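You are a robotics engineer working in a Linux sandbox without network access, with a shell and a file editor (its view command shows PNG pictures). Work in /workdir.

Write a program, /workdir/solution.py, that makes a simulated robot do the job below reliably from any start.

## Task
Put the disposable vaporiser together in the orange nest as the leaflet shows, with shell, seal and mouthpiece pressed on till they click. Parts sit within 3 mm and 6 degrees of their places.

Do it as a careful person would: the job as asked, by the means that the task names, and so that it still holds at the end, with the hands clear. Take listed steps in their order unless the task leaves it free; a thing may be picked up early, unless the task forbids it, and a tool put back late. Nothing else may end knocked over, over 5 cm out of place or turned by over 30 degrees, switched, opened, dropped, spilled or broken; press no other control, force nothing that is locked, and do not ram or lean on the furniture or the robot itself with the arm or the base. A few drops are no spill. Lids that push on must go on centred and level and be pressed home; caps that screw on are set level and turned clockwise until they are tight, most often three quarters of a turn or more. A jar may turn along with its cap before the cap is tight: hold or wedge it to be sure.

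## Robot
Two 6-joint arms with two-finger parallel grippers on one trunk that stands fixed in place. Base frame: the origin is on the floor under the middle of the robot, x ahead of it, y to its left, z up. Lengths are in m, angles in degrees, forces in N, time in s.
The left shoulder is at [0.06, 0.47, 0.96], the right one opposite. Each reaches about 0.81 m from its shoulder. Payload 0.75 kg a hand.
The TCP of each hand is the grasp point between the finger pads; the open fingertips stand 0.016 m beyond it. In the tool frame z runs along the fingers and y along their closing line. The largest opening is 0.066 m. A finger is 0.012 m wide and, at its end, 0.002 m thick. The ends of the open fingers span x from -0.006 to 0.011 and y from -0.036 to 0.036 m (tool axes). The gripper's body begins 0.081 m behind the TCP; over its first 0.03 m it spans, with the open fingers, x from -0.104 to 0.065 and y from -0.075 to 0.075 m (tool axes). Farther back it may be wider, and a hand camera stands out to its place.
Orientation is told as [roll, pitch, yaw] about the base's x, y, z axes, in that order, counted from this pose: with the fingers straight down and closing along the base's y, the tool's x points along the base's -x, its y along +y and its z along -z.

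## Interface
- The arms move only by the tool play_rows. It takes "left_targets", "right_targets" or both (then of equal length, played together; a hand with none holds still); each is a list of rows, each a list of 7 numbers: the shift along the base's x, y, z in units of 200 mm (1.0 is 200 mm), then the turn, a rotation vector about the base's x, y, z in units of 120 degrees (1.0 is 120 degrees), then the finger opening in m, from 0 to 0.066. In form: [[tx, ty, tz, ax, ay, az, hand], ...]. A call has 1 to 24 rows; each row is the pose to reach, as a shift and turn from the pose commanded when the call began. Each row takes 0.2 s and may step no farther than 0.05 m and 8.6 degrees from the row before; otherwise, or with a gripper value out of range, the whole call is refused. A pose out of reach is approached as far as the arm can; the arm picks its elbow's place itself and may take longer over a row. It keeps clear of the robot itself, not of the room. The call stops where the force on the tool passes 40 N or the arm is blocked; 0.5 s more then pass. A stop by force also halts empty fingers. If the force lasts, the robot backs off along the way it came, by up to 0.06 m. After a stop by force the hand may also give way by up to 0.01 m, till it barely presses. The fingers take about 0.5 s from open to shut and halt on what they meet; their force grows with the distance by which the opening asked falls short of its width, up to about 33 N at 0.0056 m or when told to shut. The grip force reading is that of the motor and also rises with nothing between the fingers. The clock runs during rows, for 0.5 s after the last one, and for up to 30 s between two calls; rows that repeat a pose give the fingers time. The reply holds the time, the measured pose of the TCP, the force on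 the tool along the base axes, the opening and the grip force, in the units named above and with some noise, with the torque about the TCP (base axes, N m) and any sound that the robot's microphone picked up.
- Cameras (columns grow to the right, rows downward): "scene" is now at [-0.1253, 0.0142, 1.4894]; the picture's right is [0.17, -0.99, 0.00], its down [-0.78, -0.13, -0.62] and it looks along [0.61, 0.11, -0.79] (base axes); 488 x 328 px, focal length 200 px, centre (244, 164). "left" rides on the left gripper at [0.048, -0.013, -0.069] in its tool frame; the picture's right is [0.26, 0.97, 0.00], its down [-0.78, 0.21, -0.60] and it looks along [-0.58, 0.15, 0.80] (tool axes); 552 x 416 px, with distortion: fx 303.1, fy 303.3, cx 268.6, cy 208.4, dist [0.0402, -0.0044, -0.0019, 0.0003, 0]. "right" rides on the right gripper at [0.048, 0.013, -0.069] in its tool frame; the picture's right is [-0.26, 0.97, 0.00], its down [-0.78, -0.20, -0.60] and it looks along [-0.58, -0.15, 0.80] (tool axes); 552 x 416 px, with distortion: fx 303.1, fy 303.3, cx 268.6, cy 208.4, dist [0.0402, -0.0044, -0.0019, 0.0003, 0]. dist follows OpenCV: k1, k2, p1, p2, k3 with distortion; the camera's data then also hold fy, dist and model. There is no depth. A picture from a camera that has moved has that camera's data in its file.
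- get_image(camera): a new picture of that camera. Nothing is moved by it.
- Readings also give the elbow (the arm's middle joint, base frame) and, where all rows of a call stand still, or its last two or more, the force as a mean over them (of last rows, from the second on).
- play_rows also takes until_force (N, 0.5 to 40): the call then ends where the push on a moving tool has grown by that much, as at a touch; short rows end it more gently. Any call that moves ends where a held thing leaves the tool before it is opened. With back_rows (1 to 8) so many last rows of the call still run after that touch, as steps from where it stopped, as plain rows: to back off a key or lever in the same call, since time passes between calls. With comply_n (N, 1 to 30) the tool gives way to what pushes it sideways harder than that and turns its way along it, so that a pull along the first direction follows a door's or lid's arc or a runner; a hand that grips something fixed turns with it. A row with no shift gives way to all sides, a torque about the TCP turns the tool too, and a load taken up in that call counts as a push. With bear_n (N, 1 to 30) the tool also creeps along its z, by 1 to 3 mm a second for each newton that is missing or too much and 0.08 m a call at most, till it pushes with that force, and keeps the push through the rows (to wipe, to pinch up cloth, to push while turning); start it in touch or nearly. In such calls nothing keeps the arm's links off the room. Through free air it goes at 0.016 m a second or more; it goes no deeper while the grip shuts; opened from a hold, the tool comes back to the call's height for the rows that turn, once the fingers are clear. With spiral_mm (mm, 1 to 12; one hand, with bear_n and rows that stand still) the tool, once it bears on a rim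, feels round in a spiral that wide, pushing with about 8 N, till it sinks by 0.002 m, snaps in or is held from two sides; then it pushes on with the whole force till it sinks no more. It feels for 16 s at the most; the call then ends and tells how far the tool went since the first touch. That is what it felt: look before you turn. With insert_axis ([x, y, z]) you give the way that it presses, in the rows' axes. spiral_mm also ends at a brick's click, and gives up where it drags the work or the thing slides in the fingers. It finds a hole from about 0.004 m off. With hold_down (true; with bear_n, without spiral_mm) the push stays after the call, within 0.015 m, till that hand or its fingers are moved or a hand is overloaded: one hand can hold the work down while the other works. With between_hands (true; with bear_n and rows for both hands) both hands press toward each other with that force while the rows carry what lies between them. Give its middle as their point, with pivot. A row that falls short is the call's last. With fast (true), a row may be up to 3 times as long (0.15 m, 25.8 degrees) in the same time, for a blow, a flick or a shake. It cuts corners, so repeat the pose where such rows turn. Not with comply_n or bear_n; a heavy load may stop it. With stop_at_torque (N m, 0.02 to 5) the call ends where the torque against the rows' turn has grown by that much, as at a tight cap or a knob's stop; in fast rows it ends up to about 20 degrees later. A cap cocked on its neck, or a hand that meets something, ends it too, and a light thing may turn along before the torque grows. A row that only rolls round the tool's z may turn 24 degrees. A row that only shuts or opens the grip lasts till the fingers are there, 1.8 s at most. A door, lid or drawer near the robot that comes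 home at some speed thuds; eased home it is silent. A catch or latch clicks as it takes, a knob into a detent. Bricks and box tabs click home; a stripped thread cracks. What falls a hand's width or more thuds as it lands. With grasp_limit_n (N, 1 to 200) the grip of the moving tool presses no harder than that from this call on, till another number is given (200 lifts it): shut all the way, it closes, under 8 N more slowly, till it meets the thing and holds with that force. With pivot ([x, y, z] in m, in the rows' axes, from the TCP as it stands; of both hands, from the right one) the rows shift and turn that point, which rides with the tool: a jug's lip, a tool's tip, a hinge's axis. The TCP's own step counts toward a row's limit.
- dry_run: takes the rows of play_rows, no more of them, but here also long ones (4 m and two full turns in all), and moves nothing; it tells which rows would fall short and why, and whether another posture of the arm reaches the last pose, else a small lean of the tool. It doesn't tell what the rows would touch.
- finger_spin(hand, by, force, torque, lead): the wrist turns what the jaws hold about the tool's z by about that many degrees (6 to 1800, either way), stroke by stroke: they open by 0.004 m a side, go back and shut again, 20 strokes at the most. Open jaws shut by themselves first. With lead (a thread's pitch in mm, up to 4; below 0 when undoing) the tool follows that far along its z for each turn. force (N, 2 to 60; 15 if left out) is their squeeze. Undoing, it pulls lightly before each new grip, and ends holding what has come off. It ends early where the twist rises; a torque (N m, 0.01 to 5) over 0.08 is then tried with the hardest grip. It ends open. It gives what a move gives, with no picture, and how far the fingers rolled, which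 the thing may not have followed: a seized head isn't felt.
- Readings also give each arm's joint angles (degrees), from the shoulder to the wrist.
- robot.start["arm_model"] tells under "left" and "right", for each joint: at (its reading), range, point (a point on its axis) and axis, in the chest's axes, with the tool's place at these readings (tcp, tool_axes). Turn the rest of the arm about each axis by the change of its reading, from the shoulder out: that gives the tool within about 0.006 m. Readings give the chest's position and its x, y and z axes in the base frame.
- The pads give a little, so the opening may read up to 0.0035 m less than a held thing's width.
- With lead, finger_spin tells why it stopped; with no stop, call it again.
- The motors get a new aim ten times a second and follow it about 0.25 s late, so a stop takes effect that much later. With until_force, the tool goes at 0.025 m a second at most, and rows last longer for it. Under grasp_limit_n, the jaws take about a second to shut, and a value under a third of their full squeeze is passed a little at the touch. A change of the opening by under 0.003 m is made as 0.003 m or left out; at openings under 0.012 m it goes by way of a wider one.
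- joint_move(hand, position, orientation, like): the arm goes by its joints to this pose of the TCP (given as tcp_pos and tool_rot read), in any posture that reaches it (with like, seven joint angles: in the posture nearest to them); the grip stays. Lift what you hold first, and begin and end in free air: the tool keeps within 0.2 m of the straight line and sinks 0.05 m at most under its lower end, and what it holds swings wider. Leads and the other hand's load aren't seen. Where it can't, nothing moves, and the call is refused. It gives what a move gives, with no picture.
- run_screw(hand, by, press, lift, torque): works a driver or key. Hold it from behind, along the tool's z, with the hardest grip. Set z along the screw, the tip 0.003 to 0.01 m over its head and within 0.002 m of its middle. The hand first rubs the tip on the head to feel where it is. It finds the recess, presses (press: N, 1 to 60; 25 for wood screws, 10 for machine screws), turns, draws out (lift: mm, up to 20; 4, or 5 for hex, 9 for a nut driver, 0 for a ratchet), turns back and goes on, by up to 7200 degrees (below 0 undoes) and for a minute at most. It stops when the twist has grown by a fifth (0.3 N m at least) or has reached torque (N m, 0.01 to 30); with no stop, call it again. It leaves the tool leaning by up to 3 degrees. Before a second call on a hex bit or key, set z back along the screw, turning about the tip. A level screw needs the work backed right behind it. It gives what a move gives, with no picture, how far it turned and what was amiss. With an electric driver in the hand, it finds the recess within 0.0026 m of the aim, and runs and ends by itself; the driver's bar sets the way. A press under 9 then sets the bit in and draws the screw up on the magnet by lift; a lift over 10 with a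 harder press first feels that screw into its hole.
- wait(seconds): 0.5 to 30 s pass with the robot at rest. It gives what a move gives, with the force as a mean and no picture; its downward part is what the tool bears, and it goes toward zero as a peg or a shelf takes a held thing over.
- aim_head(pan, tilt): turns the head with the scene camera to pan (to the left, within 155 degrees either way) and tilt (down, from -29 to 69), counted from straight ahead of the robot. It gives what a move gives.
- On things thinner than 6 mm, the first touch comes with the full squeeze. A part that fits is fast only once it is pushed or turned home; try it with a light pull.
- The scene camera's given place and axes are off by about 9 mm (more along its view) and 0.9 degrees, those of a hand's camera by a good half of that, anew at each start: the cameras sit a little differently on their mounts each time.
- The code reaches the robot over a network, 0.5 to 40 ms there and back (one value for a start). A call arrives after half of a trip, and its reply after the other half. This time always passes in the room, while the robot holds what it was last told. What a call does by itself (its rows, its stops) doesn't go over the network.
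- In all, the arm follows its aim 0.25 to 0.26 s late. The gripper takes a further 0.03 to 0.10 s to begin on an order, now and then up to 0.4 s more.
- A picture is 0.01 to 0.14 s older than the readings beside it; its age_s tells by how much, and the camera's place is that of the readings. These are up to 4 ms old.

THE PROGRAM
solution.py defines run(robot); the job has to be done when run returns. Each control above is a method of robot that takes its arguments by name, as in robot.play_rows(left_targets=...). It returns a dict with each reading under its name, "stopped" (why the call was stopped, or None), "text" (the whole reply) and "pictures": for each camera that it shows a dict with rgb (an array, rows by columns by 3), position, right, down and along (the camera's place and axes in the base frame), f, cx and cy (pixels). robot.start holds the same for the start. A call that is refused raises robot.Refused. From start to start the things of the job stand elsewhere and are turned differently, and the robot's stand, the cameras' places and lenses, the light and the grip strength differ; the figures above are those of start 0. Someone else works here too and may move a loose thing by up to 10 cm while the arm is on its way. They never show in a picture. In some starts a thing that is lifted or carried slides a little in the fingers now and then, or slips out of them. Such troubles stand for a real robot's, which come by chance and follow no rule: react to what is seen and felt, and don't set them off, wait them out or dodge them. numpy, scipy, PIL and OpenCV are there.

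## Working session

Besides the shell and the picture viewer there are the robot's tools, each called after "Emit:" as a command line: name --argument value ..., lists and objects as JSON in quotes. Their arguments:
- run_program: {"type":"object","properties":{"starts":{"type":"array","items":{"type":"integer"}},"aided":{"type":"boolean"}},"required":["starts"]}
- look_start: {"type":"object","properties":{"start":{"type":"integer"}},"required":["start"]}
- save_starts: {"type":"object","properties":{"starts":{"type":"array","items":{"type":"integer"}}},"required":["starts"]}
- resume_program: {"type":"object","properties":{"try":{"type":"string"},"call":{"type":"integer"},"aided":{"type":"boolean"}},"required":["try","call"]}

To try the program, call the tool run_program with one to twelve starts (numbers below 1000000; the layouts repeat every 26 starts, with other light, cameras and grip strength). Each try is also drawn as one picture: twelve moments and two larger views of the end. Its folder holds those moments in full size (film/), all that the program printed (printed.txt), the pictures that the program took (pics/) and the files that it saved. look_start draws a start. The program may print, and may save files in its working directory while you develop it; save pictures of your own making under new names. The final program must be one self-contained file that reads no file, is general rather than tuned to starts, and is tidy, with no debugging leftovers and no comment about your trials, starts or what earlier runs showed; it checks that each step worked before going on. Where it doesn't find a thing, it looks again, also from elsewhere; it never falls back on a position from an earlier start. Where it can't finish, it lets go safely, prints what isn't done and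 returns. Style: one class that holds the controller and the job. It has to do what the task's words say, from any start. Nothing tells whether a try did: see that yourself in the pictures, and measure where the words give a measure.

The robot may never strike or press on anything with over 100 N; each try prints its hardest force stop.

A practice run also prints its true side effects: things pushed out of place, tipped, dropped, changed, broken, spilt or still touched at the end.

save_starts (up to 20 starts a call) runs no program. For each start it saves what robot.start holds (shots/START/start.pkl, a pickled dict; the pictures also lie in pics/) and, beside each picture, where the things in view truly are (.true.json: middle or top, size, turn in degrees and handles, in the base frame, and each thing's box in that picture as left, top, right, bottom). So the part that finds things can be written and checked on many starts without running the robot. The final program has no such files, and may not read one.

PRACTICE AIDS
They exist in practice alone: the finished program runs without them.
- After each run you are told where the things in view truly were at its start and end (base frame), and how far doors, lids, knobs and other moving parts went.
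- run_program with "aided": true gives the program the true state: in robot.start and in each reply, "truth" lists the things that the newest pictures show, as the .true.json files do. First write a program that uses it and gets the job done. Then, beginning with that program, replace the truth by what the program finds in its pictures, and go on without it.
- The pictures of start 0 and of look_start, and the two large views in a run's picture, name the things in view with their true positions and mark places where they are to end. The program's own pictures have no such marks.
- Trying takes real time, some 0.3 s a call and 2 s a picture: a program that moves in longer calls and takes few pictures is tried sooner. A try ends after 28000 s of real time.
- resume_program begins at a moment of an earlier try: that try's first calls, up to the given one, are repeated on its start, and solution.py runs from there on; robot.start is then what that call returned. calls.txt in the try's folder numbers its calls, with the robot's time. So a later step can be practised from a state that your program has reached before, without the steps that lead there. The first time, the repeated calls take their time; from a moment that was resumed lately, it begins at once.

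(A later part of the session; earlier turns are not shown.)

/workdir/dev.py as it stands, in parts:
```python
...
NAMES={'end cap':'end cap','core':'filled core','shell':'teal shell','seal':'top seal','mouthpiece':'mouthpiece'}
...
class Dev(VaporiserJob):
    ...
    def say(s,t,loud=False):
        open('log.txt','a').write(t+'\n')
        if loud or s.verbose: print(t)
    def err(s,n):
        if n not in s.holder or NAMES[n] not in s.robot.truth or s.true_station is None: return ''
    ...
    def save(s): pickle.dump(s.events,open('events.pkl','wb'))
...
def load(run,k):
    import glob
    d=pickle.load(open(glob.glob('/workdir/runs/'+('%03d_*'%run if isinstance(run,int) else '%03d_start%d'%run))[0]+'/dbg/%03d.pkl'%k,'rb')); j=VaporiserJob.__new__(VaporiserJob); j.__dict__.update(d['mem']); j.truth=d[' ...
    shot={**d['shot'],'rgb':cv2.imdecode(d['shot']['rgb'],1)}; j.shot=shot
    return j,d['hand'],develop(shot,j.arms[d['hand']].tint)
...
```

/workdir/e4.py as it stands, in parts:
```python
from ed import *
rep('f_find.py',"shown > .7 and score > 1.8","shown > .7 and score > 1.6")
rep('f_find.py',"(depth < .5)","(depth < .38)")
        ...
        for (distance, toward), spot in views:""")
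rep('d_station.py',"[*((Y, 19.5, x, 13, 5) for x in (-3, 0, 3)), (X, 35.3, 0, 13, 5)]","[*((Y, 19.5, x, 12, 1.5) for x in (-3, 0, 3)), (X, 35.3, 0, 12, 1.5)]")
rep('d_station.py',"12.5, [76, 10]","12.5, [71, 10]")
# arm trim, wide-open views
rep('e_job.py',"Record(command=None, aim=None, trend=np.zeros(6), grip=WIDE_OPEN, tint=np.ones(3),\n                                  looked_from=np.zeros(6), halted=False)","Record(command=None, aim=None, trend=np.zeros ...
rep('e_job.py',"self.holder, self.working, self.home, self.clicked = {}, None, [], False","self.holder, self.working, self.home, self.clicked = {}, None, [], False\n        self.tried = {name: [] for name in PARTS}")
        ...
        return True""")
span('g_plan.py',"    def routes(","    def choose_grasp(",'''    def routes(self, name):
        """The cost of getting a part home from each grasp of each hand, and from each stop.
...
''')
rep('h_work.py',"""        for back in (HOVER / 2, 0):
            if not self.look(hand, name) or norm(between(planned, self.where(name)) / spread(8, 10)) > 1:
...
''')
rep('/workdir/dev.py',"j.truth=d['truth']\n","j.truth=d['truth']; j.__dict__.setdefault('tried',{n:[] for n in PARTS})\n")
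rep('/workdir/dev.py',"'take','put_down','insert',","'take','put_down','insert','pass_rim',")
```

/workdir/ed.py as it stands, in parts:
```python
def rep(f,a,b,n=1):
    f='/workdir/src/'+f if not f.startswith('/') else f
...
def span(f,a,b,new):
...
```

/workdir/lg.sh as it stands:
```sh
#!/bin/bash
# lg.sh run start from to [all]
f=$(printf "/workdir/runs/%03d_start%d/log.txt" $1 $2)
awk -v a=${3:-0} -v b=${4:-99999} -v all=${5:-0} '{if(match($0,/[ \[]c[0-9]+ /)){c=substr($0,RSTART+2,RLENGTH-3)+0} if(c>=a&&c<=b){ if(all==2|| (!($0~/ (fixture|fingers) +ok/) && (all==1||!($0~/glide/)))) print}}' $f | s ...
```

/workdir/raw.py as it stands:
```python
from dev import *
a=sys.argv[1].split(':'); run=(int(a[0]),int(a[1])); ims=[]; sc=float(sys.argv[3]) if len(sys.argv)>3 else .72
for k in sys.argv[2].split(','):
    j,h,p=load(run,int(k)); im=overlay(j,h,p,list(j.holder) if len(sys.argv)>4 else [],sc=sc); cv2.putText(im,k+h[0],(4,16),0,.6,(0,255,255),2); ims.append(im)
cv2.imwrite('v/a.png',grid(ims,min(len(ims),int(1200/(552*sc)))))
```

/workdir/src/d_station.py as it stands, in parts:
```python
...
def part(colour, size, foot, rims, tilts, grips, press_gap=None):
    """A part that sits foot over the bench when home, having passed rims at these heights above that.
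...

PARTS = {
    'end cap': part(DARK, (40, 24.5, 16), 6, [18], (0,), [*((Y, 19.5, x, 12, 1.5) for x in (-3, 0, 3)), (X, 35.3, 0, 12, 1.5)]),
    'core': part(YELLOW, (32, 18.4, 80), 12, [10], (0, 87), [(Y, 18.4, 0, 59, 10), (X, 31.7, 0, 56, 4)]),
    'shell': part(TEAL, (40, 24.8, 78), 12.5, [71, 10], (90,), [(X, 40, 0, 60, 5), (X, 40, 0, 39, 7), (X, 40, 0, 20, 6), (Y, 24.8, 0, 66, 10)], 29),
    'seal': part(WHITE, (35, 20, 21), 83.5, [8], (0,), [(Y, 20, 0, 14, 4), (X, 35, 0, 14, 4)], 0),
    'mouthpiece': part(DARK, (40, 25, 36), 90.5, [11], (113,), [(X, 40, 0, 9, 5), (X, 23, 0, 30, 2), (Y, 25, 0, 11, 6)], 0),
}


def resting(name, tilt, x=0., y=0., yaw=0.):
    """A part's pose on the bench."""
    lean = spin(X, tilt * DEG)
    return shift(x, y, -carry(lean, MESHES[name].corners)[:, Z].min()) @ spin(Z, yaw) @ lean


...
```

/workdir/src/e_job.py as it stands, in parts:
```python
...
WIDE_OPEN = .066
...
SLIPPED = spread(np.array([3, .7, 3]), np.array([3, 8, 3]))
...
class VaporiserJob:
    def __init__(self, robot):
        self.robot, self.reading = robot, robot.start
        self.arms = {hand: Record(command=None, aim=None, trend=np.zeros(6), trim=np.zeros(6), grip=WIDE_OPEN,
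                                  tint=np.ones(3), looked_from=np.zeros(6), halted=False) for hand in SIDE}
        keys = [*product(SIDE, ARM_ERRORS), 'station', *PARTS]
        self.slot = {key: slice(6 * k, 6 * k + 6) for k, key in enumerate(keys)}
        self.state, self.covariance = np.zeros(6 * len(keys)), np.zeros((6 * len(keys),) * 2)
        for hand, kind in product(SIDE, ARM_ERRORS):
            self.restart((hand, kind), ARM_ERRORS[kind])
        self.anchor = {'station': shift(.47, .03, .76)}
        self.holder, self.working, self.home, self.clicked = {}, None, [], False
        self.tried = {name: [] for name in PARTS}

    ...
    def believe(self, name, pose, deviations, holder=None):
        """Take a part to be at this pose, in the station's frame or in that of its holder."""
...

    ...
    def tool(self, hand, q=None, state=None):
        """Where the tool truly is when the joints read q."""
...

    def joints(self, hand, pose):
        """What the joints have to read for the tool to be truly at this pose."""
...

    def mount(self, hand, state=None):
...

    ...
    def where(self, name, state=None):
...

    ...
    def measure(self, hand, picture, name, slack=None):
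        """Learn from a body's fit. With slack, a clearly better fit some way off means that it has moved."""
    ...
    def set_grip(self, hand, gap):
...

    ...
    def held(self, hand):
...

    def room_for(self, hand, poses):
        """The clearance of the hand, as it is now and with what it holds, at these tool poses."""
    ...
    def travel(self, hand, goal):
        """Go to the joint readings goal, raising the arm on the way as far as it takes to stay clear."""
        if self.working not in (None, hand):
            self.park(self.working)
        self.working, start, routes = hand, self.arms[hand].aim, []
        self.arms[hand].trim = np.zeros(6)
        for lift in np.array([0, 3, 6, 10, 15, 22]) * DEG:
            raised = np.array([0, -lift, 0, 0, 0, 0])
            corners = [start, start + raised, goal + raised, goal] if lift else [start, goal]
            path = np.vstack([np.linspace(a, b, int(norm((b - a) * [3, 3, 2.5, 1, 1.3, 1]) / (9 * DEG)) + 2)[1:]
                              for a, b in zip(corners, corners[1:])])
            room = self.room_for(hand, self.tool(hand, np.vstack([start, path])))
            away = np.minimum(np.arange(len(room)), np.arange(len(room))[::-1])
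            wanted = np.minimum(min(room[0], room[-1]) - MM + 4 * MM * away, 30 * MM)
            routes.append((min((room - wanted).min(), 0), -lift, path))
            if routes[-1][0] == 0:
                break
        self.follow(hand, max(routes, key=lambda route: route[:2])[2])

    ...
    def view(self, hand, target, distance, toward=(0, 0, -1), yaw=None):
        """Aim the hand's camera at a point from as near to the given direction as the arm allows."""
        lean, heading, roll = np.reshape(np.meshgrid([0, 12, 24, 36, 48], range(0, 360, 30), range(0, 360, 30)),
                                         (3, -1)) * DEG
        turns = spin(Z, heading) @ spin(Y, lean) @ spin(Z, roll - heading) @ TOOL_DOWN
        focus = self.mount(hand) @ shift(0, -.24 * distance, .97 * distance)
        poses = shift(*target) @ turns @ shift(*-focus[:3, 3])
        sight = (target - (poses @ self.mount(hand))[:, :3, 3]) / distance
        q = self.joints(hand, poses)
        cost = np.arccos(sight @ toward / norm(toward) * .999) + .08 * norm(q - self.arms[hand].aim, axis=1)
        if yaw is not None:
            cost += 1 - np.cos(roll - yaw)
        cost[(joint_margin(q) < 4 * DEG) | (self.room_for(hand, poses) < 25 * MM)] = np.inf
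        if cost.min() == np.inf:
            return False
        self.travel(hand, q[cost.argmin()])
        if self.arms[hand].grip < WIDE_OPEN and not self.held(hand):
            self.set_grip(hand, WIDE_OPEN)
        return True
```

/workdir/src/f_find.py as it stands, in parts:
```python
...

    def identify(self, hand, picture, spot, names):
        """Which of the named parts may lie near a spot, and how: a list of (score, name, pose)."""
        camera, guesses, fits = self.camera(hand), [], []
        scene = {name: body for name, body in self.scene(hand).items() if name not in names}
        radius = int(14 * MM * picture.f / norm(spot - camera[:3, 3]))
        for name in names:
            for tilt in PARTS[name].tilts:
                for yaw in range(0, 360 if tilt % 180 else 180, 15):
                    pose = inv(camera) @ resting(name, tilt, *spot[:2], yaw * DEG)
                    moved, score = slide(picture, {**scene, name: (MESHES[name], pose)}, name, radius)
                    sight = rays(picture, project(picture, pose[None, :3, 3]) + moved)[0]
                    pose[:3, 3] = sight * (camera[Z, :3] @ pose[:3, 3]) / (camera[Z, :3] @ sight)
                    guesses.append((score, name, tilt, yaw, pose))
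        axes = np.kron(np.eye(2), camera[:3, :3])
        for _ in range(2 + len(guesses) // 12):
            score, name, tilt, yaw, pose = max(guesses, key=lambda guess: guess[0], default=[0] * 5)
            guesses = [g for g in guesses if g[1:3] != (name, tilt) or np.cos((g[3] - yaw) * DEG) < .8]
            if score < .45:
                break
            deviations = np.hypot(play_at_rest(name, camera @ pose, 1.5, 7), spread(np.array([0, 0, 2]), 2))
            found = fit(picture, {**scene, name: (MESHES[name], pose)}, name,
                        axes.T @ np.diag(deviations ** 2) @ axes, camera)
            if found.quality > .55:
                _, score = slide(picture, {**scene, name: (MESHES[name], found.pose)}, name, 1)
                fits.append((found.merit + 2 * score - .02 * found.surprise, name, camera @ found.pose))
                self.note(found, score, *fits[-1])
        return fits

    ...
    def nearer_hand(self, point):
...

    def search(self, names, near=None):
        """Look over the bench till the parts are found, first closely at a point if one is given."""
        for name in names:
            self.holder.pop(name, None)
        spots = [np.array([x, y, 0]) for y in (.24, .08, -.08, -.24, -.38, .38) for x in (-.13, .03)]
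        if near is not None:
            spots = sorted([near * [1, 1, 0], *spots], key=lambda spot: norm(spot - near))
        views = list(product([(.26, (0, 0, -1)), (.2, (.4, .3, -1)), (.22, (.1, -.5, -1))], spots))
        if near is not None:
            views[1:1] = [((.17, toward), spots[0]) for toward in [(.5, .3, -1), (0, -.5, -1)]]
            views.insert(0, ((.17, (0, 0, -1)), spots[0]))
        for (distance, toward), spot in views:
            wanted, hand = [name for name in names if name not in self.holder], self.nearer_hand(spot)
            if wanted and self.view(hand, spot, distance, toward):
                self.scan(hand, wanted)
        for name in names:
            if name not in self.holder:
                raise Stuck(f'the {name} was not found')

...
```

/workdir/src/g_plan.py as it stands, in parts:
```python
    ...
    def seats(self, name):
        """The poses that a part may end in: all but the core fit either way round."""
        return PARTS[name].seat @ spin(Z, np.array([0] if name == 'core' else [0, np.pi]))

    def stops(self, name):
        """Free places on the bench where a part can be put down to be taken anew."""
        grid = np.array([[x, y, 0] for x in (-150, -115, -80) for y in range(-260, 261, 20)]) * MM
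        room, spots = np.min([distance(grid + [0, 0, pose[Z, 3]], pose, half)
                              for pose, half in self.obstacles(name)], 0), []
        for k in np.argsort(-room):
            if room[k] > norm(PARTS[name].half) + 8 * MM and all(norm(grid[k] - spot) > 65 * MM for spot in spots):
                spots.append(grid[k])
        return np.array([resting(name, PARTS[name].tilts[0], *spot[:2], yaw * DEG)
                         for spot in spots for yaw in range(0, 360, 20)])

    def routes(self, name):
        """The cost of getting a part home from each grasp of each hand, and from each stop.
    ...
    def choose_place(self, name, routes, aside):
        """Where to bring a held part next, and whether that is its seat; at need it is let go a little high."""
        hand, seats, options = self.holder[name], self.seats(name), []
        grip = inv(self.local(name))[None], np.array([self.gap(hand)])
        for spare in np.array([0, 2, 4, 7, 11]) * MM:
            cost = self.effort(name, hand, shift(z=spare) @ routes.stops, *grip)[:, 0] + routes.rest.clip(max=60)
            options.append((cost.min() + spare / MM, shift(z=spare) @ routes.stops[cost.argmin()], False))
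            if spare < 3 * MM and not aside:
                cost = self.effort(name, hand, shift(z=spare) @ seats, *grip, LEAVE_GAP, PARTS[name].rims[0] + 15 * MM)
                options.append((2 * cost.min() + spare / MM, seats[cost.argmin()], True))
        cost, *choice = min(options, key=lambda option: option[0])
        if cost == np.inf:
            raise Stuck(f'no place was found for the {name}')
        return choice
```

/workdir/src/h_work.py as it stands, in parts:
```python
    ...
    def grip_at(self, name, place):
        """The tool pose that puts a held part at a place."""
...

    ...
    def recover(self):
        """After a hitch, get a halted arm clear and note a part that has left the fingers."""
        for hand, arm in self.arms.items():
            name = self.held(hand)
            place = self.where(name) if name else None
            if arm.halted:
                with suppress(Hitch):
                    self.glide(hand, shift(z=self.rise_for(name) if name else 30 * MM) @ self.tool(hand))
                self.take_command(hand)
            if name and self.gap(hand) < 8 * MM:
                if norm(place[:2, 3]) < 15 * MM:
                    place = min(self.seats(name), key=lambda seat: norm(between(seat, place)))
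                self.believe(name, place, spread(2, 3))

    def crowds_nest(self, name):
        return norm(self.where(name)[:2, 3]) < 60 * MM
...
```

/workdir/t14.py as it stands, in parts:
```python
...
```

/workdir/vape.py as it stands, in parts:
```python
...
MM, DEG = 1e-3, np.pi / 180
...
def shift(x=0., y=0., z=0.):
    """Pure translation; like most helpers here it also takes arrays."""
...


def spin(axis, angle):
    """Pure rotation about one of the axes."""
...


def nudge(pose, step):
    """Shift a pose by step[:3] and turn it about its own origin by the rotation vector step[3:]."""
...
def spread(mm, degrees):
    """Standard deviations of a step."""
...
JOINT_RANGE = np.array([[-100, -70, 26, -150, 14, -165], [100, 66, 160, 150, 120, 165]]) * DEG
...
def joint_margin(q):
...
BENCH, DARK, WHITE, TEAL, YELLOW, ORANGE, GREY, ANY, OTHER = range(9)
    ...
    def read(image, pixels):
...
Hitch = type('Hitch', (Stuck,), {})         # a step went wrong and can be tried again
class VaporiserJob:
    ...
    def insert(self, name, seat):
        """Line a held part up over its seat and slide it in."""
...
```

View /workdir/v/a.png

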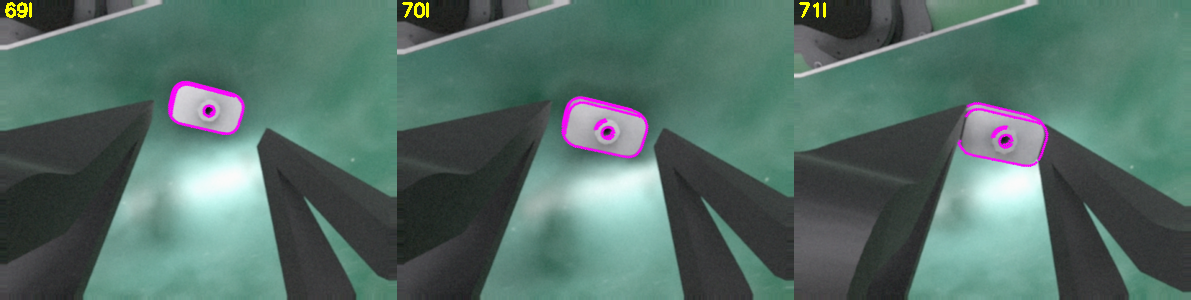

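```bash
cd /workdir && export OMP_NUM_THREADS=1 OPENBLAS_NUM_THREADS=1 && cat > e5.py <<'E'
from ed import *
span('d_station.py',"PARTS = {","def resting(",'''PARTS = {
    'end cap': part(DARK, (40, 24.5, 16), 6, [18], (0, 97, 180),
                    [*((Y, 19.5, x, 12, 1.5) for x in (-3, 0, 3)), (X, 35.3, 0, 12, 1.5), (X, 40, 0, 3, 2)]),
    'core': part(YELLOW, (32, 18.4, 80), 12, [10], (87, 0), [(Y, 18.4, 0, 59, 10), (X, 31.7, 0, 56, 4)]),
    'shell': part(TEAL, (40, 24.8, 78), 12.5, [71, 10], (90, 0, 180),
                  [(X, 40, 0, 60, 5), (X, 40, 0, 39, 7), (X, 40, 0, 20, 6), (Y, 24.8, 0, 66, 10)], 29),
    'seal': part(WHITE, (35, 20, 21), 83.5, [8], (0, 90, 155, 180),
                 [(Y, 20, 0, 14, 3), (X, 35, 0, 14, 3), (X, 35, 0, 8, 3)], 0),
    'mouthpiece': part(DARK, (40, 25, 36), 90.5, [11], (113, 0),
                       [(X, 40, 0, 9, 5), (X, 23, 0, 30, 2), (Y, 25, 0, 11, 6)], 0),
}


''')
rep('g_plan.py',"if spare < 3 * MM and not aside:","if spare < 5 * MM and not aside:")
rep('g_plan.py',"""        return np.array([resting(name, PARTS[name].tilts[0], *spot[:2], yaw * DEG)
                         for spot in spots for yaw in range(0, 360, 20)])""","""        return np.array([resting(name, tilt, *spot[:2], yaw * DEG)
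                         for tilt in self.tilts(name)[:2] for spot in spots for yaw in range(0, 360, 20)])""")
rep('g_plan.py',"""all but the core fit either way round.\"\"\"
        return PARTS[name].seat @ spin(Z, np.array([0] if name == 'core' else [0, np.pi]))""","""either way round, but the core as it stood in its holder.\"\"\"
        turns = [0] if name == 'core' and name not in self.fallen else [0, np.pi]
        return PARTS[name].seat @ spin(Z, np.array(turns))""")
rep('e_job.py',"self.tried = {name: [] for name in PARTS}","self.tried, self.fallen = {name: [] for name in PARTS}, set()")
rep('f_find.py',"            for tilt in PARTS[name].tilts:\n","            for tilt in self.tilts(name):\n")
rep('f_find.py',"    def identify(",'''    def tilts(self, name):
        """How a loose part may lie: as it was laid out, or anyhow once it has fallen."""
        return PARTS[name].tilts[:None if name in self.fallen else 1]

    def identify(''')
rep('f_find.py',"""        for (distance, toward), spot in views:
            wanted, hand = [name for name in names if name not in self.holder], self.nearer_hand(spot)
""","""        for count, ((distance, toward), spot) in enumerate(views):
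            wanted, hand = [name for name in names if name not in self.holder], self.nearer_hand(spot)
            if count == len(spots):
                self.fallen.update(wanted)
""")
rep('h_work.py',"                self.believe(name, place, spread(2, 3))\n","                self.believe(name, place, spread(2, 3))\n                self.fallen.add(name)\n")
span('e_job.py',"        for lift in np.array([0, 3, 6","            path = np.vstack",'''        ends = self.tool(hand, np.array([start, goal]))
        for lift in np.array([0, 20, 40, 60, 85, 110, 140, 180, 240]) * MM:
            raised = self.joints(hand, shift(z=np.maximum(ends[:, Z, 3].min() + lift - ends[:, Z, 3], 0)) @ ends)
            corners = [start, *raised.clip(*JOINT_RANGE), goal] if lift else [start, goal]
''')
span('e_job.py',"        focus = self.mount(hand)",None,'''        for distance in distance * np.array([1, 1.2, 1.45]):
            focus = self.mount(hand) @ shift(0, -.24 * distance, .97 * distance)
            poses = shift(*target) @ turns @ shift(*-focus[:3, 3])
            sight = (target - (poses @ self.mount(hand))[:, :3, 3]) / distance
            q = self.joints(hand, poses)
            cost = np.arccos(sight @ toward / norm(toward) * .999) + .08 * norm(q - self.arms[hand].aim, axis=1)
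            if yaw is not None:
                cost += 1 - np.cos(roll - yaw)
            cost[(joint_margin(q) < 4 * DEG) | (self.room_for(hand, poses) < 25 * MM)] = np.inf
            if cost.min() < np.inf:
                self.travel(hand, q[cost.argmin()])
                if self.arms[hand].grip < WIDE_OPEN and not self.held(hand):
                    self.set_grip(hand, WIDE_OPEN)
                return True
        return False
''')
rep('/workdir/dev.py',"j.__dict__.setdefault('tried',{n:[] for n in PARTS})","j.__dict__.setdefault('tried',{n:[] for n in PARTS}); j.__dict__.setdefault('fallen',set())")
E
python e5.py && ./mk.sh && cat > t17.py <<'E'
from dev import *
import glob
for r,k in (((23,24),48),((23,22),60)):
    j,h,p=load(r,k); n=[m for m in j.holder if j.holder[m]][0]; j.believe(n,j.where(n),spread(1,1)); j.travel=lambda h,q:print(np.round(q/DEG),np.round(norm(j.tool(h,q)[:3,3]-j.where(n)[:3,3])*1e3)); j.set_grip=lambda *a:0
    print([j.view(h,j.where(n)[:3,3],.15,t) for t in [(.7, 0, -1), (.4, .8, -1), (.4, -.8, -1)]])
j,h,p=load((23,24),33); n='end cap'; j.measure(h,p,n,SLIPPED)
j.follow=lambda h,path:print(np.round(j.tool(h,path)[:,:3,3]*1e3).T.astype(int))
pl,_=j.choose_place(n,j.routes(n),False); j.travel(h,j.joints(h,j.grip_at(n,shift(z=.033)@pl)))
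E
python t17.py
```

```text
[48. 27. 81.  0. 61. 49.] 93.0
[ 58.  40.  62. -20.  79. 123.] 93.0
[ 34.  23.  91.  29.  54. -39.] 93.0
[True, True, True]
[ 65.  58.  40. -46.  91. -51.] 96.0
[  64.   36.   80.  -54.   55. -145.] 96.0
[ 49.  25.  94. -21.  31. -84.] 96.0
[True, True, True]
[[ 50  50  50  48  48  47  46  43  40  37  32  27  21  15   8   0   1   1   0]
 [182 181 182 182 167 151 136 120 104  89  73  58  42  27  12  -2  -4  -4  -2]
 [ 81 102 123 145 145 145 146 146 146 146 146 146 146 145 145 145 118  93  67]]
```

```bash
cd /workdir && cat >> dev.py <<'E'
class DropDev(Dev):
    """practice only: lets each part fall on purpose to exercise the recovery"""
    def take(s,name,routes):
        super().take(name,routes); s.drops=getattr(s,'drops',[])
        if s.drops.count(name)<1:
            s.drops.append(name); h=s.holder[name]; R=np.random.default_rng(int(s.reading['clock']*10))
            for _ in range(200):
                T=nudge(s.tool(h),np.r_[0,0,0,R.normal(size=3)*.35]); T[:3,3]=R.uniform(-.1,-.05),R.uniform(-.15,.15),R.uniform(.08,.15); q=s.joints(h,T)
                if joint_margin(q)>.1 and s.room_for(h,T[None])[0]>.028: break
            s.travel(h,q); s.set_grip(h,WIDE_OPEN); s.set_grip(h,0); raise Hitch('test drop of the '+name)
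    def search(s,names,near=None):
        try: super().search(names,near)
        finally:
            for n in names:
                if n in s.fallen:
                    t=s.robot.truth[NAMES[n]]; s.say('FALLEN %s true %s yaw%.0f tilt%.0f%s'%(n,np.round((np.array(t['centre'])-s.true_station[:3,3])*1e3),t['yaw'],t['tilt'],s.err(n)),n not in getattr(s,'told',[])); s.told=getattr(s,'told',[])+[n]
E
cat > solution.py <<'E'
import sys
sys.path.insert(0,'/workdir')
from dev import *
def run(robot):
    j=(DropDev if open('/workdir/mode.txt').read().startswith('drop') else Dev)(robot)
    try: j.run()
    except Exception:
        import traceback; print(traceback.format_exc()[-500:])
    j.save()
E
echo drop > mode.txt
```

```text
(no output)
```

Emit:
run_program --starts '[7,22,24,14]' --aided true

```text
start 7: the program ran to its end; ended at 799 s after 310 calls; force stops 0; side effects: none; picture: runs/024_start7/film.png
truly, at the start (base frame, m): end cap middle [0.369, -0.076, 0.768], turned 161.0 degrees; filled core middle [0.47, 0.16, 0.806], turned -90.0 degrees; teal shell middle [0.458, -0.124, 0.772], turned 13.0 degrees; top seal middle [0.389, 0.14, 0.771], turned -16.0 degrees; mouthpiece middle [0.376, 0.08, 0.771], turned -130.0 degrees; belt start key middle [0.59, -0.072, 0.825], slid to -0.0 (shut 0.0, open 0.005); belt stop key middle [0.59, -0.135, 0.825], slid to -0.0 (shut 0.0, open 0.005); counter zero key middle [0.59, -0.198, 0.825], slid to -0.0 (shut 0.0, open 0.005); emergency stop middle [0.583, -0.275, 0.843], slid to -0.0 (shut 0.0, open 0.009); main switch of the belt middle [0.698, -0.072, 0.825], turned to 90.0 degrees (shut 0.0, open 90.0); belt speed dial middle [0.698, -0.148, 0.825], turned to 70.0 degrees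 (shut 0.0, open 140.0); bench lamp switch middle [0.698, -0.224, 0.825], turned to 90.0 degrees (shut 0.0, open 90.0); reject bin middle [0.66, 0.1, 0.802], turned -90.0 degrees; call lamp switch middle [0.698, -0.3, 0.825], turned to 0.0 degrees (shut 0.0, open 90.0); test key middle [0.569, -0.447, 0.81], slid to -0.0 (shut 0.0, open 0.005)
truly, at the end (base frame, m): end cap middle [0.48, 0.03, 0.774], turned -89.0 degrees; filled core middle [0.386, 0.073, 0.769], turned 100.0 degrees; teal shell middle [0.458, -0.124, 0.772], turned 12.0 degrees; top seal middle [0.389, 0.14, 0.771], turned -16.0 degrees; mouthpiece middle [0.441, 0.034, 0.772], turned -137.0 degrees; test key middle [0.569, -0.447, 0.81], slid to -0.0 (shut 0.0, open 0.005); emergency stop middle [0.583, -0.275, 0.843], slid to -0.0 (shut 0.0, open 0.009); tester power switch middle [0.623, -0.447, 0.81], turned to 90.0 degrees (shut 0.0, open 90.0)
truly, parts that move: belt start key slides from 0 (shut) to 5 (open) mm: -0 at the start, -0 to -0 on the way, -0 at the end; belt stop key slides from 0 (shut) to 5 (open) mm: -0 at the start, -0 to -0 on the way, -0 at the end; counter zero key slides from 0 (shut) to 5 (open) mm: -0 at the start, -0 to -0 on the way, -0 at the end; emergency stop slides from 0 (shut) to 9 (open) mm: -0 at the start, -0 to -0 on the way, -0 at the end; main switch of the belt turns from 0 (shut) to 90 (open) degrees: 90 at the start, 90 to 90 on the way, 90 at the end; belt speed dial turns from 0 (shut) to 140 (open) degrees: 70 at the start, 70 to 70 on the way, 70 at the end; bench lamp switch turns from 0 (shut) to 90 (open) degrees: 90 at the start, 90 to 90 on the way, 90 at the end; call lamp switch turns from 0 (shut) to 90 (open) degrees: 0 at the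 start, 0 to 0 on the way, 0 at the end
HITCH c88 pic28 test drop of the end cap
FALLEN end cap true [ -66. -153.    8.] yaw163 tilt0 ERR [-0.2  0.5  0.3] y-0 t0
HITCH c170 pic47 test drop of the core
FALLEN core true [-94.  43.   9.] yaw100 tilt87
Stopped, as the core was not found.
Not fitted: core, shell, seal, mouthpiece.

start 22: the program ran to its end; ended at 256 s after 88 calls; force stops 0; side effects: none; picture: runs/024_start22/film.png
truly, at the start (base frame, m): end cap middle [0.483, -0.134, 0.768], turned -119.0 degrees; filled core middle [0.47, 0.16, 0.806], turned -90.0 degrees; teal shell middle [0.376, -0.084, 0.772], turned 95.0 degrees; top seal middle [0.385, 0.005, 0.771], turned -97.0 degrees; mouthpiece middle [0.475, -0.063, 0.771], turned -83.0 degrees; emergency stop middle [0.583, -0.275, 0.843], slid to -0.0 (shut 0.0, open 0.009); counter zero key middle [0.59, -0.198, 0.825], slid to -0.0 (shut 0.0, open 0.005); belt stop key middle [0.59, -0.135, 0.825], slid to -0.0 (shut 0.0, open 0.005); bench lamp switch middle [0.698, -0.224, 0.825], turned to 90.0 degrees (shut 0.0, open 90.0); test key middle [0.569, -0.447, 0.81], slid to -0.0 (shut 0.0, open 0.005); belt speed dial middle [0.698, -0.148, 0.825], turned to 70.0 degrees (shut 0.0, open 140.0); call lamp switch middle [0.698, -0.3, 0.825], turned to 0.0 degrees (shut 0.0, open 90.0); main switch of the belt middle [0.698, -0.072, 0.825], turned to 90.0 degrees (shut 0.0, open 90.0); tester power switch middle [0.623, -0.447, 0.81], turned to 90.0 degrees (shut 0.0, open 90.0); reject bin middle [0.66, 0.1, 0.802], turned -90.0 degrees
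truly, at the end (base frame, m): end cap middle [0.394, -0.139, 0.768], turned 106.0 degrees; filled core middle [0.47, 0.16, 0.806], turned -90.0 degrees; teal shell middle [0.376, -0.084, 0.772], turned 95.0 degrees; top seal middle [0.385, 0.005, 0.771], turned -97.0 degrees; mouthpiece middle [0.475, -0.063, 0.771], turned -83.0 degrees; test key middle [0.569, -0.447, 0.81], slid to -0.0 (shut 0.0, open 0.005); emergency stop middle [0.583, -0.275, 0.843], slid to -0.0 (shut 0.0, open 0.009); tester power switch middle [0.623, -0.447, 0.81], turned to 90.0 degrees (shut 0.0, open 90.0)
truly, parts that move: emergency stop slides from 0 (shut) to 9 (open) mm: -0 at the start, -0 to -0 on the way, -0 at the end; counter zero key slides from 0 (shut) to 5 (open) mm: -0 at the start, -0 to -0 on the way, -0 at the end; belt stop key slides from 0 (shut) to 5 (open) mm: -0 at the start, -0 to -0 on the way, -0 at the end; bench lamp switch turns from 0 (shut) to 90 (open) degrees: 90 at the start, 90 to 90 on the way, 90 at the end; test key slides from 0 (shut) to 5 (open) mm: -0 at the start, -0 to -0 on the way, -0 at the end; belt speed dial turns from 0 (shut) to 140 (open) degrees: 70 at the start, 70 to 70 on the way, 70 at the end; call lamp switch turns from 0 (shut) to 90 (open) degrees: 0 at the start, 0 to 0 on the way, 0 at the end; main switch of the belt turns from 0 (shut) to 90 (open) degrees: 90 at the start, 90 to 90 on the way, 90 at the end
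HITCH c83 pic28 test drop of the end cap
FALLEN end cap true [ -86. -169.    8.] yaw106 tilt180 ERR [ 0.4 -1.2 -0.4] y-0 t-0
Stopped, as no way was found to take the end cap.
Not fitted: end cap, core, shell, seal, mouthpiece.

start 24: the program ran to its end; ended at 1146 s after 625 calls; force stops 0; side effects: none; picture: runs/024_start24/film.png
truly, at the start (base frame, m): end cap middle [0.476, 0.182, 0.768], turned 88.0 degrees; filled core middle [0.42, 0.21, 0.806], turned -90.0 degrees; teal shell middle [0.305, 0.111, 0.772], turned -146.0 degrees; top seal middle [0.278, 0.288, 0.771], turned 2.0 degrees; mouthpiece middle [0.364, -0.13, 0.771], turned -155.0 degrees; belt start key middle [0.54, -0.022, 0.825], slid to -0.0 (shut 0.0, open 0.005); belt stop key middle [0.54, -0.085, 0.825], slid to -0.0 (shut 0.0, open 0.005); reject bin middle [0.61, 0.15, 0.802], turned -90.0 degrees; counter zero key middle [0.54, -0.148, 0.825], slid to -0.0 (shut 0.0, open 0.005); top right parts cabinet drawer middle [0.725, 0.324, 0.929], slid to 0.0 (shut 0.0, open 0.125); emergency stop middle [0.533, -0.225, 0.843], slid to -0.0 (shut 0.0, open 0.009); middle right parts cabinet drawer middle [0.725, 0.324, 0.858], slid to 0.0 (shut 0.0, open 0.125); top third parts cabinet drawer middle [0.725, 0.421, 0.929], slid to 0.0 (shut 0.0, open 0.125); middle third parts cabinet drawer middle [0.725, 0.421, 0.858], slid to 0.0 (shut 0.0, open 0.125); main switch of the belt middle [0.648, -0.022, 0.825], turned to 90.0 degrees (shut 0.0, open 90.0); belt speed dial middle [0.648, -0.098, 0.825], turned to 70.0 degrees (shut 0.0, open 140.0)
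truly, at the end (base frame, m): end cap middle [0.43, 0.08, 0.774], turned 89.0 degrees; filled core middle [0.43, 0.079, 0.812], turned 89.0 degrees; teal shell middle [0.43, 0.08, 0.811], turned 90.0 degrees; top seal middle [0.39, 0.089, 0.77], turned -107.0 degrees; mouthpiece middle [0.364, -0.13, 0.771], turned -155.0 degrees; test key middle [0.519, -0.397, 0.81], slid to -0.0 (shut 0.0, open 0.005); tester power switch middle [0.573, -0.397, 0.81], turned to 90.0 degrees (shut 0.0, open 90.0); emergency stop middle [0.533, -0.225, 0.843], slid to -0.0 (shut 0.0, open 0.009); top third parts cabinet drawer middle [0.725, 0.421, 0.929], slid to 0.0 (shut 0.0, open 0.125); call lamp switch middle [0.648, -0.25, 0.825], turned to 0.0 degrees (shut 0.0, open 90.0); top second parts cabinet drawer middle [0.725, 0.518, 0.929], slid to 0.0 (shut 0.0, open 0.125); top right parts cabinet drawer middle [0.725, 0.324, 0.929], slid to 0.0 (shut 0.0, open 0.125)
truly, parts that move: belt start key slides from 0 (shut) to 5 (open) mm: -0 at the start, -0 to -0 on the way, -0 at the end; belt stop key slides from 0 (shut) to 5 (open) mm: -0 at the start, -0 to -0 on the way, -0 at the end; counter zero key slides from 0 (shut) to 5 (open) mm: -0 at the start, -0 to -0 on the way, -0 at the end; top right parts cabinet drawer slides from 0 (shut) to 125 (open) mm: 0 at the start, 0 to 0 on the way, 0 at the end; emergency stop slides from 0 (shut) to 9 (open) mm: -0 at the start, -0 to -0 on the way, -0 at the end; middle right parts cabinet drawer slides from 0 (shut) to 125 (open) mm: 0 at the start, 0 to 0 on the way, 0 at the end; top third parts cabinet drawer slides from 0 (shut) to 125 (open) mm: 0 at the start, 0 to 0 on the way, 0 at the end; middle third parts cabinet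 drawer slides from 0 (shut) to 125 (open) mm: 0 at the start, 0 to 0 on the way, 0 at the end
HITCH c98 pic30 test drop of the end cap
FALLEN end cap true [-117. -126.    8.] yaw34 tilt0 ERR [-0.2 -1.1  0.1] y2 t0
HITCH c159 pic43 test drop of the core
FALLEN core true [-133.  -21.    9.] yaw-109 tilt87 ERR [ 1.5 -0.8  0.6] y1 t-0
HITCH c239 pic63 test drop of the shell
FALLEN shell true [ -58. -121.   12.] yaw-142 tilt90 ERR [0.5 0.2 0.5] y-0 t-0
HITCH c361 pic80 the shell does not go in
HITCH c439 pic89 the shell does not go in
HITCH c525 pic97 the shell does not go in
HITCH c620 pic110 test drop of the seal
FALLEN seal true [-40.   9.  10.] yaw-107 tilt180 ERR [-0.8  0.6  0.7] y-1 t-4
Stopped, as no way was found to take the seal.
Not fitted: seal, mouthpiece.

start 14: the program ran to its end; ended at 287 s after 97 calls; force stops 0; side effects: none; picture: runs/024_start14/film.png
truly, at the start (base frame, m): end cap middle [0.355, 0.026, 0.768], turned -130.0 degrees; filled core middle [0.42, 0.26, 0.806], turned -90.0 degrees; teal shell middle [0.45, -0.091, 0.772], turned -179.0 degrees; top seal middle [0.347, 0.116, 0.771], turned 99.0 degrees; mouthpiece middle [0.356, -0.058, 0.771], turned -33.0 degrees; emergency stop middle [0.533, -0.175, 0.843], slid to -0.0 (shut 0.0, open 0.009); counter zero key middle [0.54, -0.098, 0.825], slid to -0.0 (shut 0.0, open 0.005); belt stop key middle [0.54, -0.035, 0.825], slid to -0.0 (shut 0.0, open 0.005); belt start key middle [0.54, 0.028, 0.825], slid to -0.0 (shut 0.0, open 0.005); reject bin middle [0.61, 0.2, 0.802], turned -90.0 degrees; bench lamp switch middle [0.648, -0.124, 0.825], turned to 90.0 degrees (shut 0.0, open 90.0); belt speed dial middle [0.648, -0.048, 0.825], turned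 to 70.0 degrees (shut 0.0, open 140.0); test key middle [0.519, -0.347, 0.81], slid to -0.0 (shut 0.0, open 0.005); call lamp switch middle [0.648, -0.2, 0.825], turned to 0.0 degrees (shut 0.0, open 90.0); main switch of the belt middle [0.648, 0.028, 0.825], turned to 90.0 degrees (shut 0.0, open 90.0); top right parts cabinet drawer middle [0.725, 0.374, 0.929], slid to 0.0 (shut 0.0, open 0.125)
truly, at the end (base frame, m): end cap middle [0.413, -0.01, 0.772], turned -74.0 degrees; filled core middle [0.42, 0.26, 0.806], turned -90.0 degrees; teal shell middle [0.45, -0.091, 0.772], turned -179.0 degrees; top seal middle [0.347, 0.116, 0.771], turned 99.0 degrees; mouthpiece middle [0.356, -0.058, 0.771], turned -33.0 degrees; test key middle [0.519, -0.347, 0.81], slid to -0.0 (shut 0.0, open 0.005); tester power switch middle [0.573, -0.347, 0.81], turned to 90.0 degrees (shut 0.0, open 90.0); emergency stop middle [0.533, -0.175, 0.843], slid to -0.0 (shut 0.0, open 0.009); top right parts cabinet drawer middle [0.725, 0.374, 0.929], slid to 0.0 (shut 0.0, open 0.125); top third parts cabinet drawer middle [0.725, 0.471, 0.929], slid to 0.0 (shut 0.0, open 0.125)
truly, parts that move: emergency stop slides from 0 (shut) to 9 (open) mm: -0 at the start, -0 to -0 on the way, -0 at the end; counter zero key slides from 0 (shut) to 5 (open) mm: -0 at the start, -0 to -0 on the way, -0 at the end; belt stop key slides from 0 (shut) to 5 (open) mm: -0 at the start, -0 to -0 on the way, -0 at the end; belt start key slides from 0 (shut) to 5 (open) mm: -0 at the start, -0 to -0 on the way, -0 at the end; bench lamp switch turns from 0 (shut) to 90 (open) degrees: 90 at the start, 90 to 90 on the way, 90 at the end; belt speed dial turns from 0 (shut) to 140 (open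) degrees: 70 at the start, 70 to 70 on the way, 70 at the end; test key slides from 0 (shut) to 5 (open) mm: -0 at the start, -0 to -0 on the way, -0 at the end; call lamp switch turns from 0 (shut) to 90 (open) degrees: 0 at the start, 0 to 0 on the way, 0 at the end
HITCH c92 pic30 test drop of the end cap
FALLEN end cap true [ -17. -140.   12.] yaw-74 tilt106 ERR [ 3.5 -1.  -0.3] y-0 t-7
Stopped, as no way was found to take the end cap.
Not fitted: end cap, core, shell, seal, mouthpiece.
```

```bash
cd /workdir && export OMP_NUM_THREADS=1 OPENBLAS_NUM_THREADS=1 && ./lg.sh 24 24 252 300 1 | sed -E 's/\|\| n[^E]*//' | cut -c1-125 | head -48; ./lg.sh 24 24 520 570 | sed -E 's/\|\| n[^E]*//' | cut -c1-125 | head -12;  python raw.py 24:24 72,74,80 .72 o
```

```text
 pic66 c252 l shell ok n330 q0.71 m0.54 s0.5 [0.1 0.1 0.1 0 0 -0.] ERR [0.8 0 0.6] y-0 t-0
 glide c253 miss[-0.8 0 -1.9 0.1 -0.1 -0.1] F[-4 4 2.]
 pic67 c254 l shell ok n341 q0.74 m0.58 s0.5 [0.1 0 -0.1 0 0 -0.1] ERR [0.8 0.1 0.7] y-0 t-0
 glide c255 miss[-0.7 0.3 -0.4 -0.2 0.2 -0.2] F[-2 5 2.]
 glide c257 miss[0.7 1 -1.3 0 0 0.] F[3 -4 -3.]
 pic68 c258 l shell ok n318 q0.80 m0.62 s1.2 [0 0.6 0.2 0.3 -0.3 -1.6] ERR [0.4 0.1 -0.1] y0 t-0
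INSERT shell c258 t607 pic68 left at [-55.6 -119.9 41.9] tilt90
 pic69 c261 l shell ok n302 q0.46 m0.33 s7.5 [-0.3 1.4 0.8 0.9 0.2 0.9] ERR [-1.3 0 0.2] y-0 t-4
PASS_RIM shell c261 t618 pic69 left at [0.7 -1 133.2] tilt4
 glide c262 miss[-0.2 -0.4 -1.5 -0.1 0.4 -0.1] F[-3 6 1.]
 pic70 c263 l shell ok n303 q0.59 m0.41 s0.2 [0 0 0 0 0.1 0.] ERR [-1.4 -0.5 1.] y-0 t-4
 glide c264 miss[-0.1 -0.5 -1.7 0 0.4 -0.1] F[-2 3 2.]
 glide c265 miss[-0.2 1.8 -1.3 -0.2 -0.1 -0.] F[4 -6 -2.]
 glide c266 miss[-1 0.6 -0.4 0 0.2 0.1] F[-2 6 0.]
 glide c267 miss[-0.1 -1 0 0.1 -0.1 -0.1] F[-3 3 1.]
 glide c268 miss[-0.2 0.1 -0.9 0.3 0.4 -0.] F[2 -4 -3.]
 glide c269 miss[0.8 -0.1 0.9 -0.1 -0.2 0.1] F[0 -1 2.]
 glide c270 miss[0.2 0.8 1.1 -0.1 -0.3 0.2] F[0 -1 2.]
 glide c271 miss[0.8 0.1 3.7 -0.1 -0.5 -0.1] F[-3 2 7.]
 glide c272 miss[-0.4 -0.3 -1.5 0 0.4 0.1] F[0 0 -4.]
 pic71 c273 l shell ok n304 q0.59 m0.41 s0.3 [0 0 0 0.1 0.1 0.] ERR [-1.6 -0.5 1.] y0 t-4
 glide c274 miss[-0.4 -0.6 -0.6 -0.1 0.2 -0.] F[2 -3 -4.]
 glide c275 miss[-0.1 -0.7 -0.5 0.1 0.2 -0.] F[-1 0 1.]
 glide c276 miss[0.4 -0.6 1.1 -0.1 -0.1 0.] F[0 -1 4.]
 glide c277 miss[0.8 -0.8 3.6 -0.1 -0.3 -0.1] F[1 -1 4.]
 glide c278 miss[-1.2 -0.1 0.1 0.4 0.3 0.1] F[1 -1 -4.]
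 pic72 c279 l shell ok n304 q0.60 m0.41 s0.2 [0 0 0 0 0 -0.] ERR [-1.2 -0.1 0.4] y0 t-4
 glide c280 miss[-1 -0.4 1.4 0.1 0.2 0.3] F[2 -3 -3.]
 glide c281 miss[-0.2 -0.3 0.3 -0.3 0.2 -0.1] F[2 -4 -0.]
 glide c282 miss[0.7 0.2 -1.1 0.1 0.2 -0.] F[-1 0 1.]
 glide c283 miss[0.6 -0.1 0.7 -0.2 -0.1 -0.3] F[0 0 4.]
 glide c284 miss[0.2 -0.4 3.2 -0.3 -0.2 -0.4] F[-2 2 6.]
 glide c285 miss[0.4 -0.5 6.1 -0.3 -0.4 -0.3] F[0 0 7.]
 glide c286 miss[-1.1 0.8 -0.6 0.2 0.2 0.3] F[0 0 -4.]
 pic73 c287 l shell ok n297 q0.60 m0.42 s0.3 [0 0 0 0.1 0 0.] ERR [-1.3 -0.1 1.] y-1 t-4
 glide c288 miss[-1.2 -0.2 0.6 0.2 0.1 0.1] F[1 -2 -3.]
 glide c289 miss[-0.2 0.3 -0.2 0 0 0.1] F[2 -3 1.]
 glide c290 miss[0.4 0.9 -0.4 -0.2 -0.1 0.1] F[0 -1 1.]
 glide c291 miss[0.7 1.1 0.7 0 -0.3 -0.1] F[0 -2 4.]
 glide c292 miss[1 0.1 3.4 0 -0.7 -0.3] F[-2 3 6.]
 glide c293 miss[0.3 -0.7 6 -0.1 -0.5 -0.3] F[-2 3 8.]
 glide c294 miss[-0.7 -0.8 -2.1 0.2 0.3 0.2] F[1 -1 -5.]
 pic74 c295 l shell ok n302 q0.60 m0.41 s0.0 [0 0 0 0 0 0.] ERR [-1.9 -0.3 0.4] y0 t-4
 glide c296 miss[-0.3 -0.5 -0.6 0 0.3 0.2] F[1 -2 -3.]
 glide c297 miss[-0.7 -0.2 0.8 -0.2 0.3 0.2] F[0 0 2.]
 glide c298 miss[-0.6 -0.5 0.6 0 0.2 -0.1] F[1 -1 2.]
 glide c299 miss[-0.5 0.3 -0.1 0 0.2 0.1] F[0 -2 2.]
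 glide c300 miss[-0.2 0 0.1 0 0.3 -0.] F[0 -1 3.]
HITCH c525 pic97 the shell does not go in
INSERT shell c525 t968 pic97 left at [0 1.3 135.3] tilt0
 pic98 c527 l shell ok n310 q0.72 m0.49 s2.3 [0 0.1 0.2 -0.7 -0.1 -0.1] ERR [0.3 -0.2 1.2] y-0 t-0
PASS_RIM shell c527 t979 pic98 left at [0.3 1.8 131.2] tilt1
 pic99 c529 l shell ok n305 q0.70 m0.47 s1.3 [0 0 0.1 -0.4 -0.1 -0.] ERR [0.4 -0.5 0.8] y-0 t-1
PASS_RIM shell c555 t1014 pic99 left at [0 0.7 64.1] tilt0
 pic100 c557 l core BAD n65 q0.37 m0.28 s0.9 [-0.1 0.2 0.2 0 0 -0.] ERR [0 -0.4 -0.6] y0 t0
 pic100 c557 l shell ok n309 q0.60 m0.44 s1.1 [0 0 -0.3 0 0 -0.1] ERR [-0.2 0.4 0.4] y0 t-1
 pic101 c567 l core BAD n75 q0.25 m0.18 s1.4 [0.2 0.1 0.1 0.1 -0.2 0.] ERR [0 0.6 -0.6] y0 t0
 pic101 c567 l shell ok n300 q0.66 m0.47 s2.2 [-0.1 0.3 -0.2 -0.5 -0.1 -0.] ERR [0.4 0.5 0.5] y-0 t-0
```

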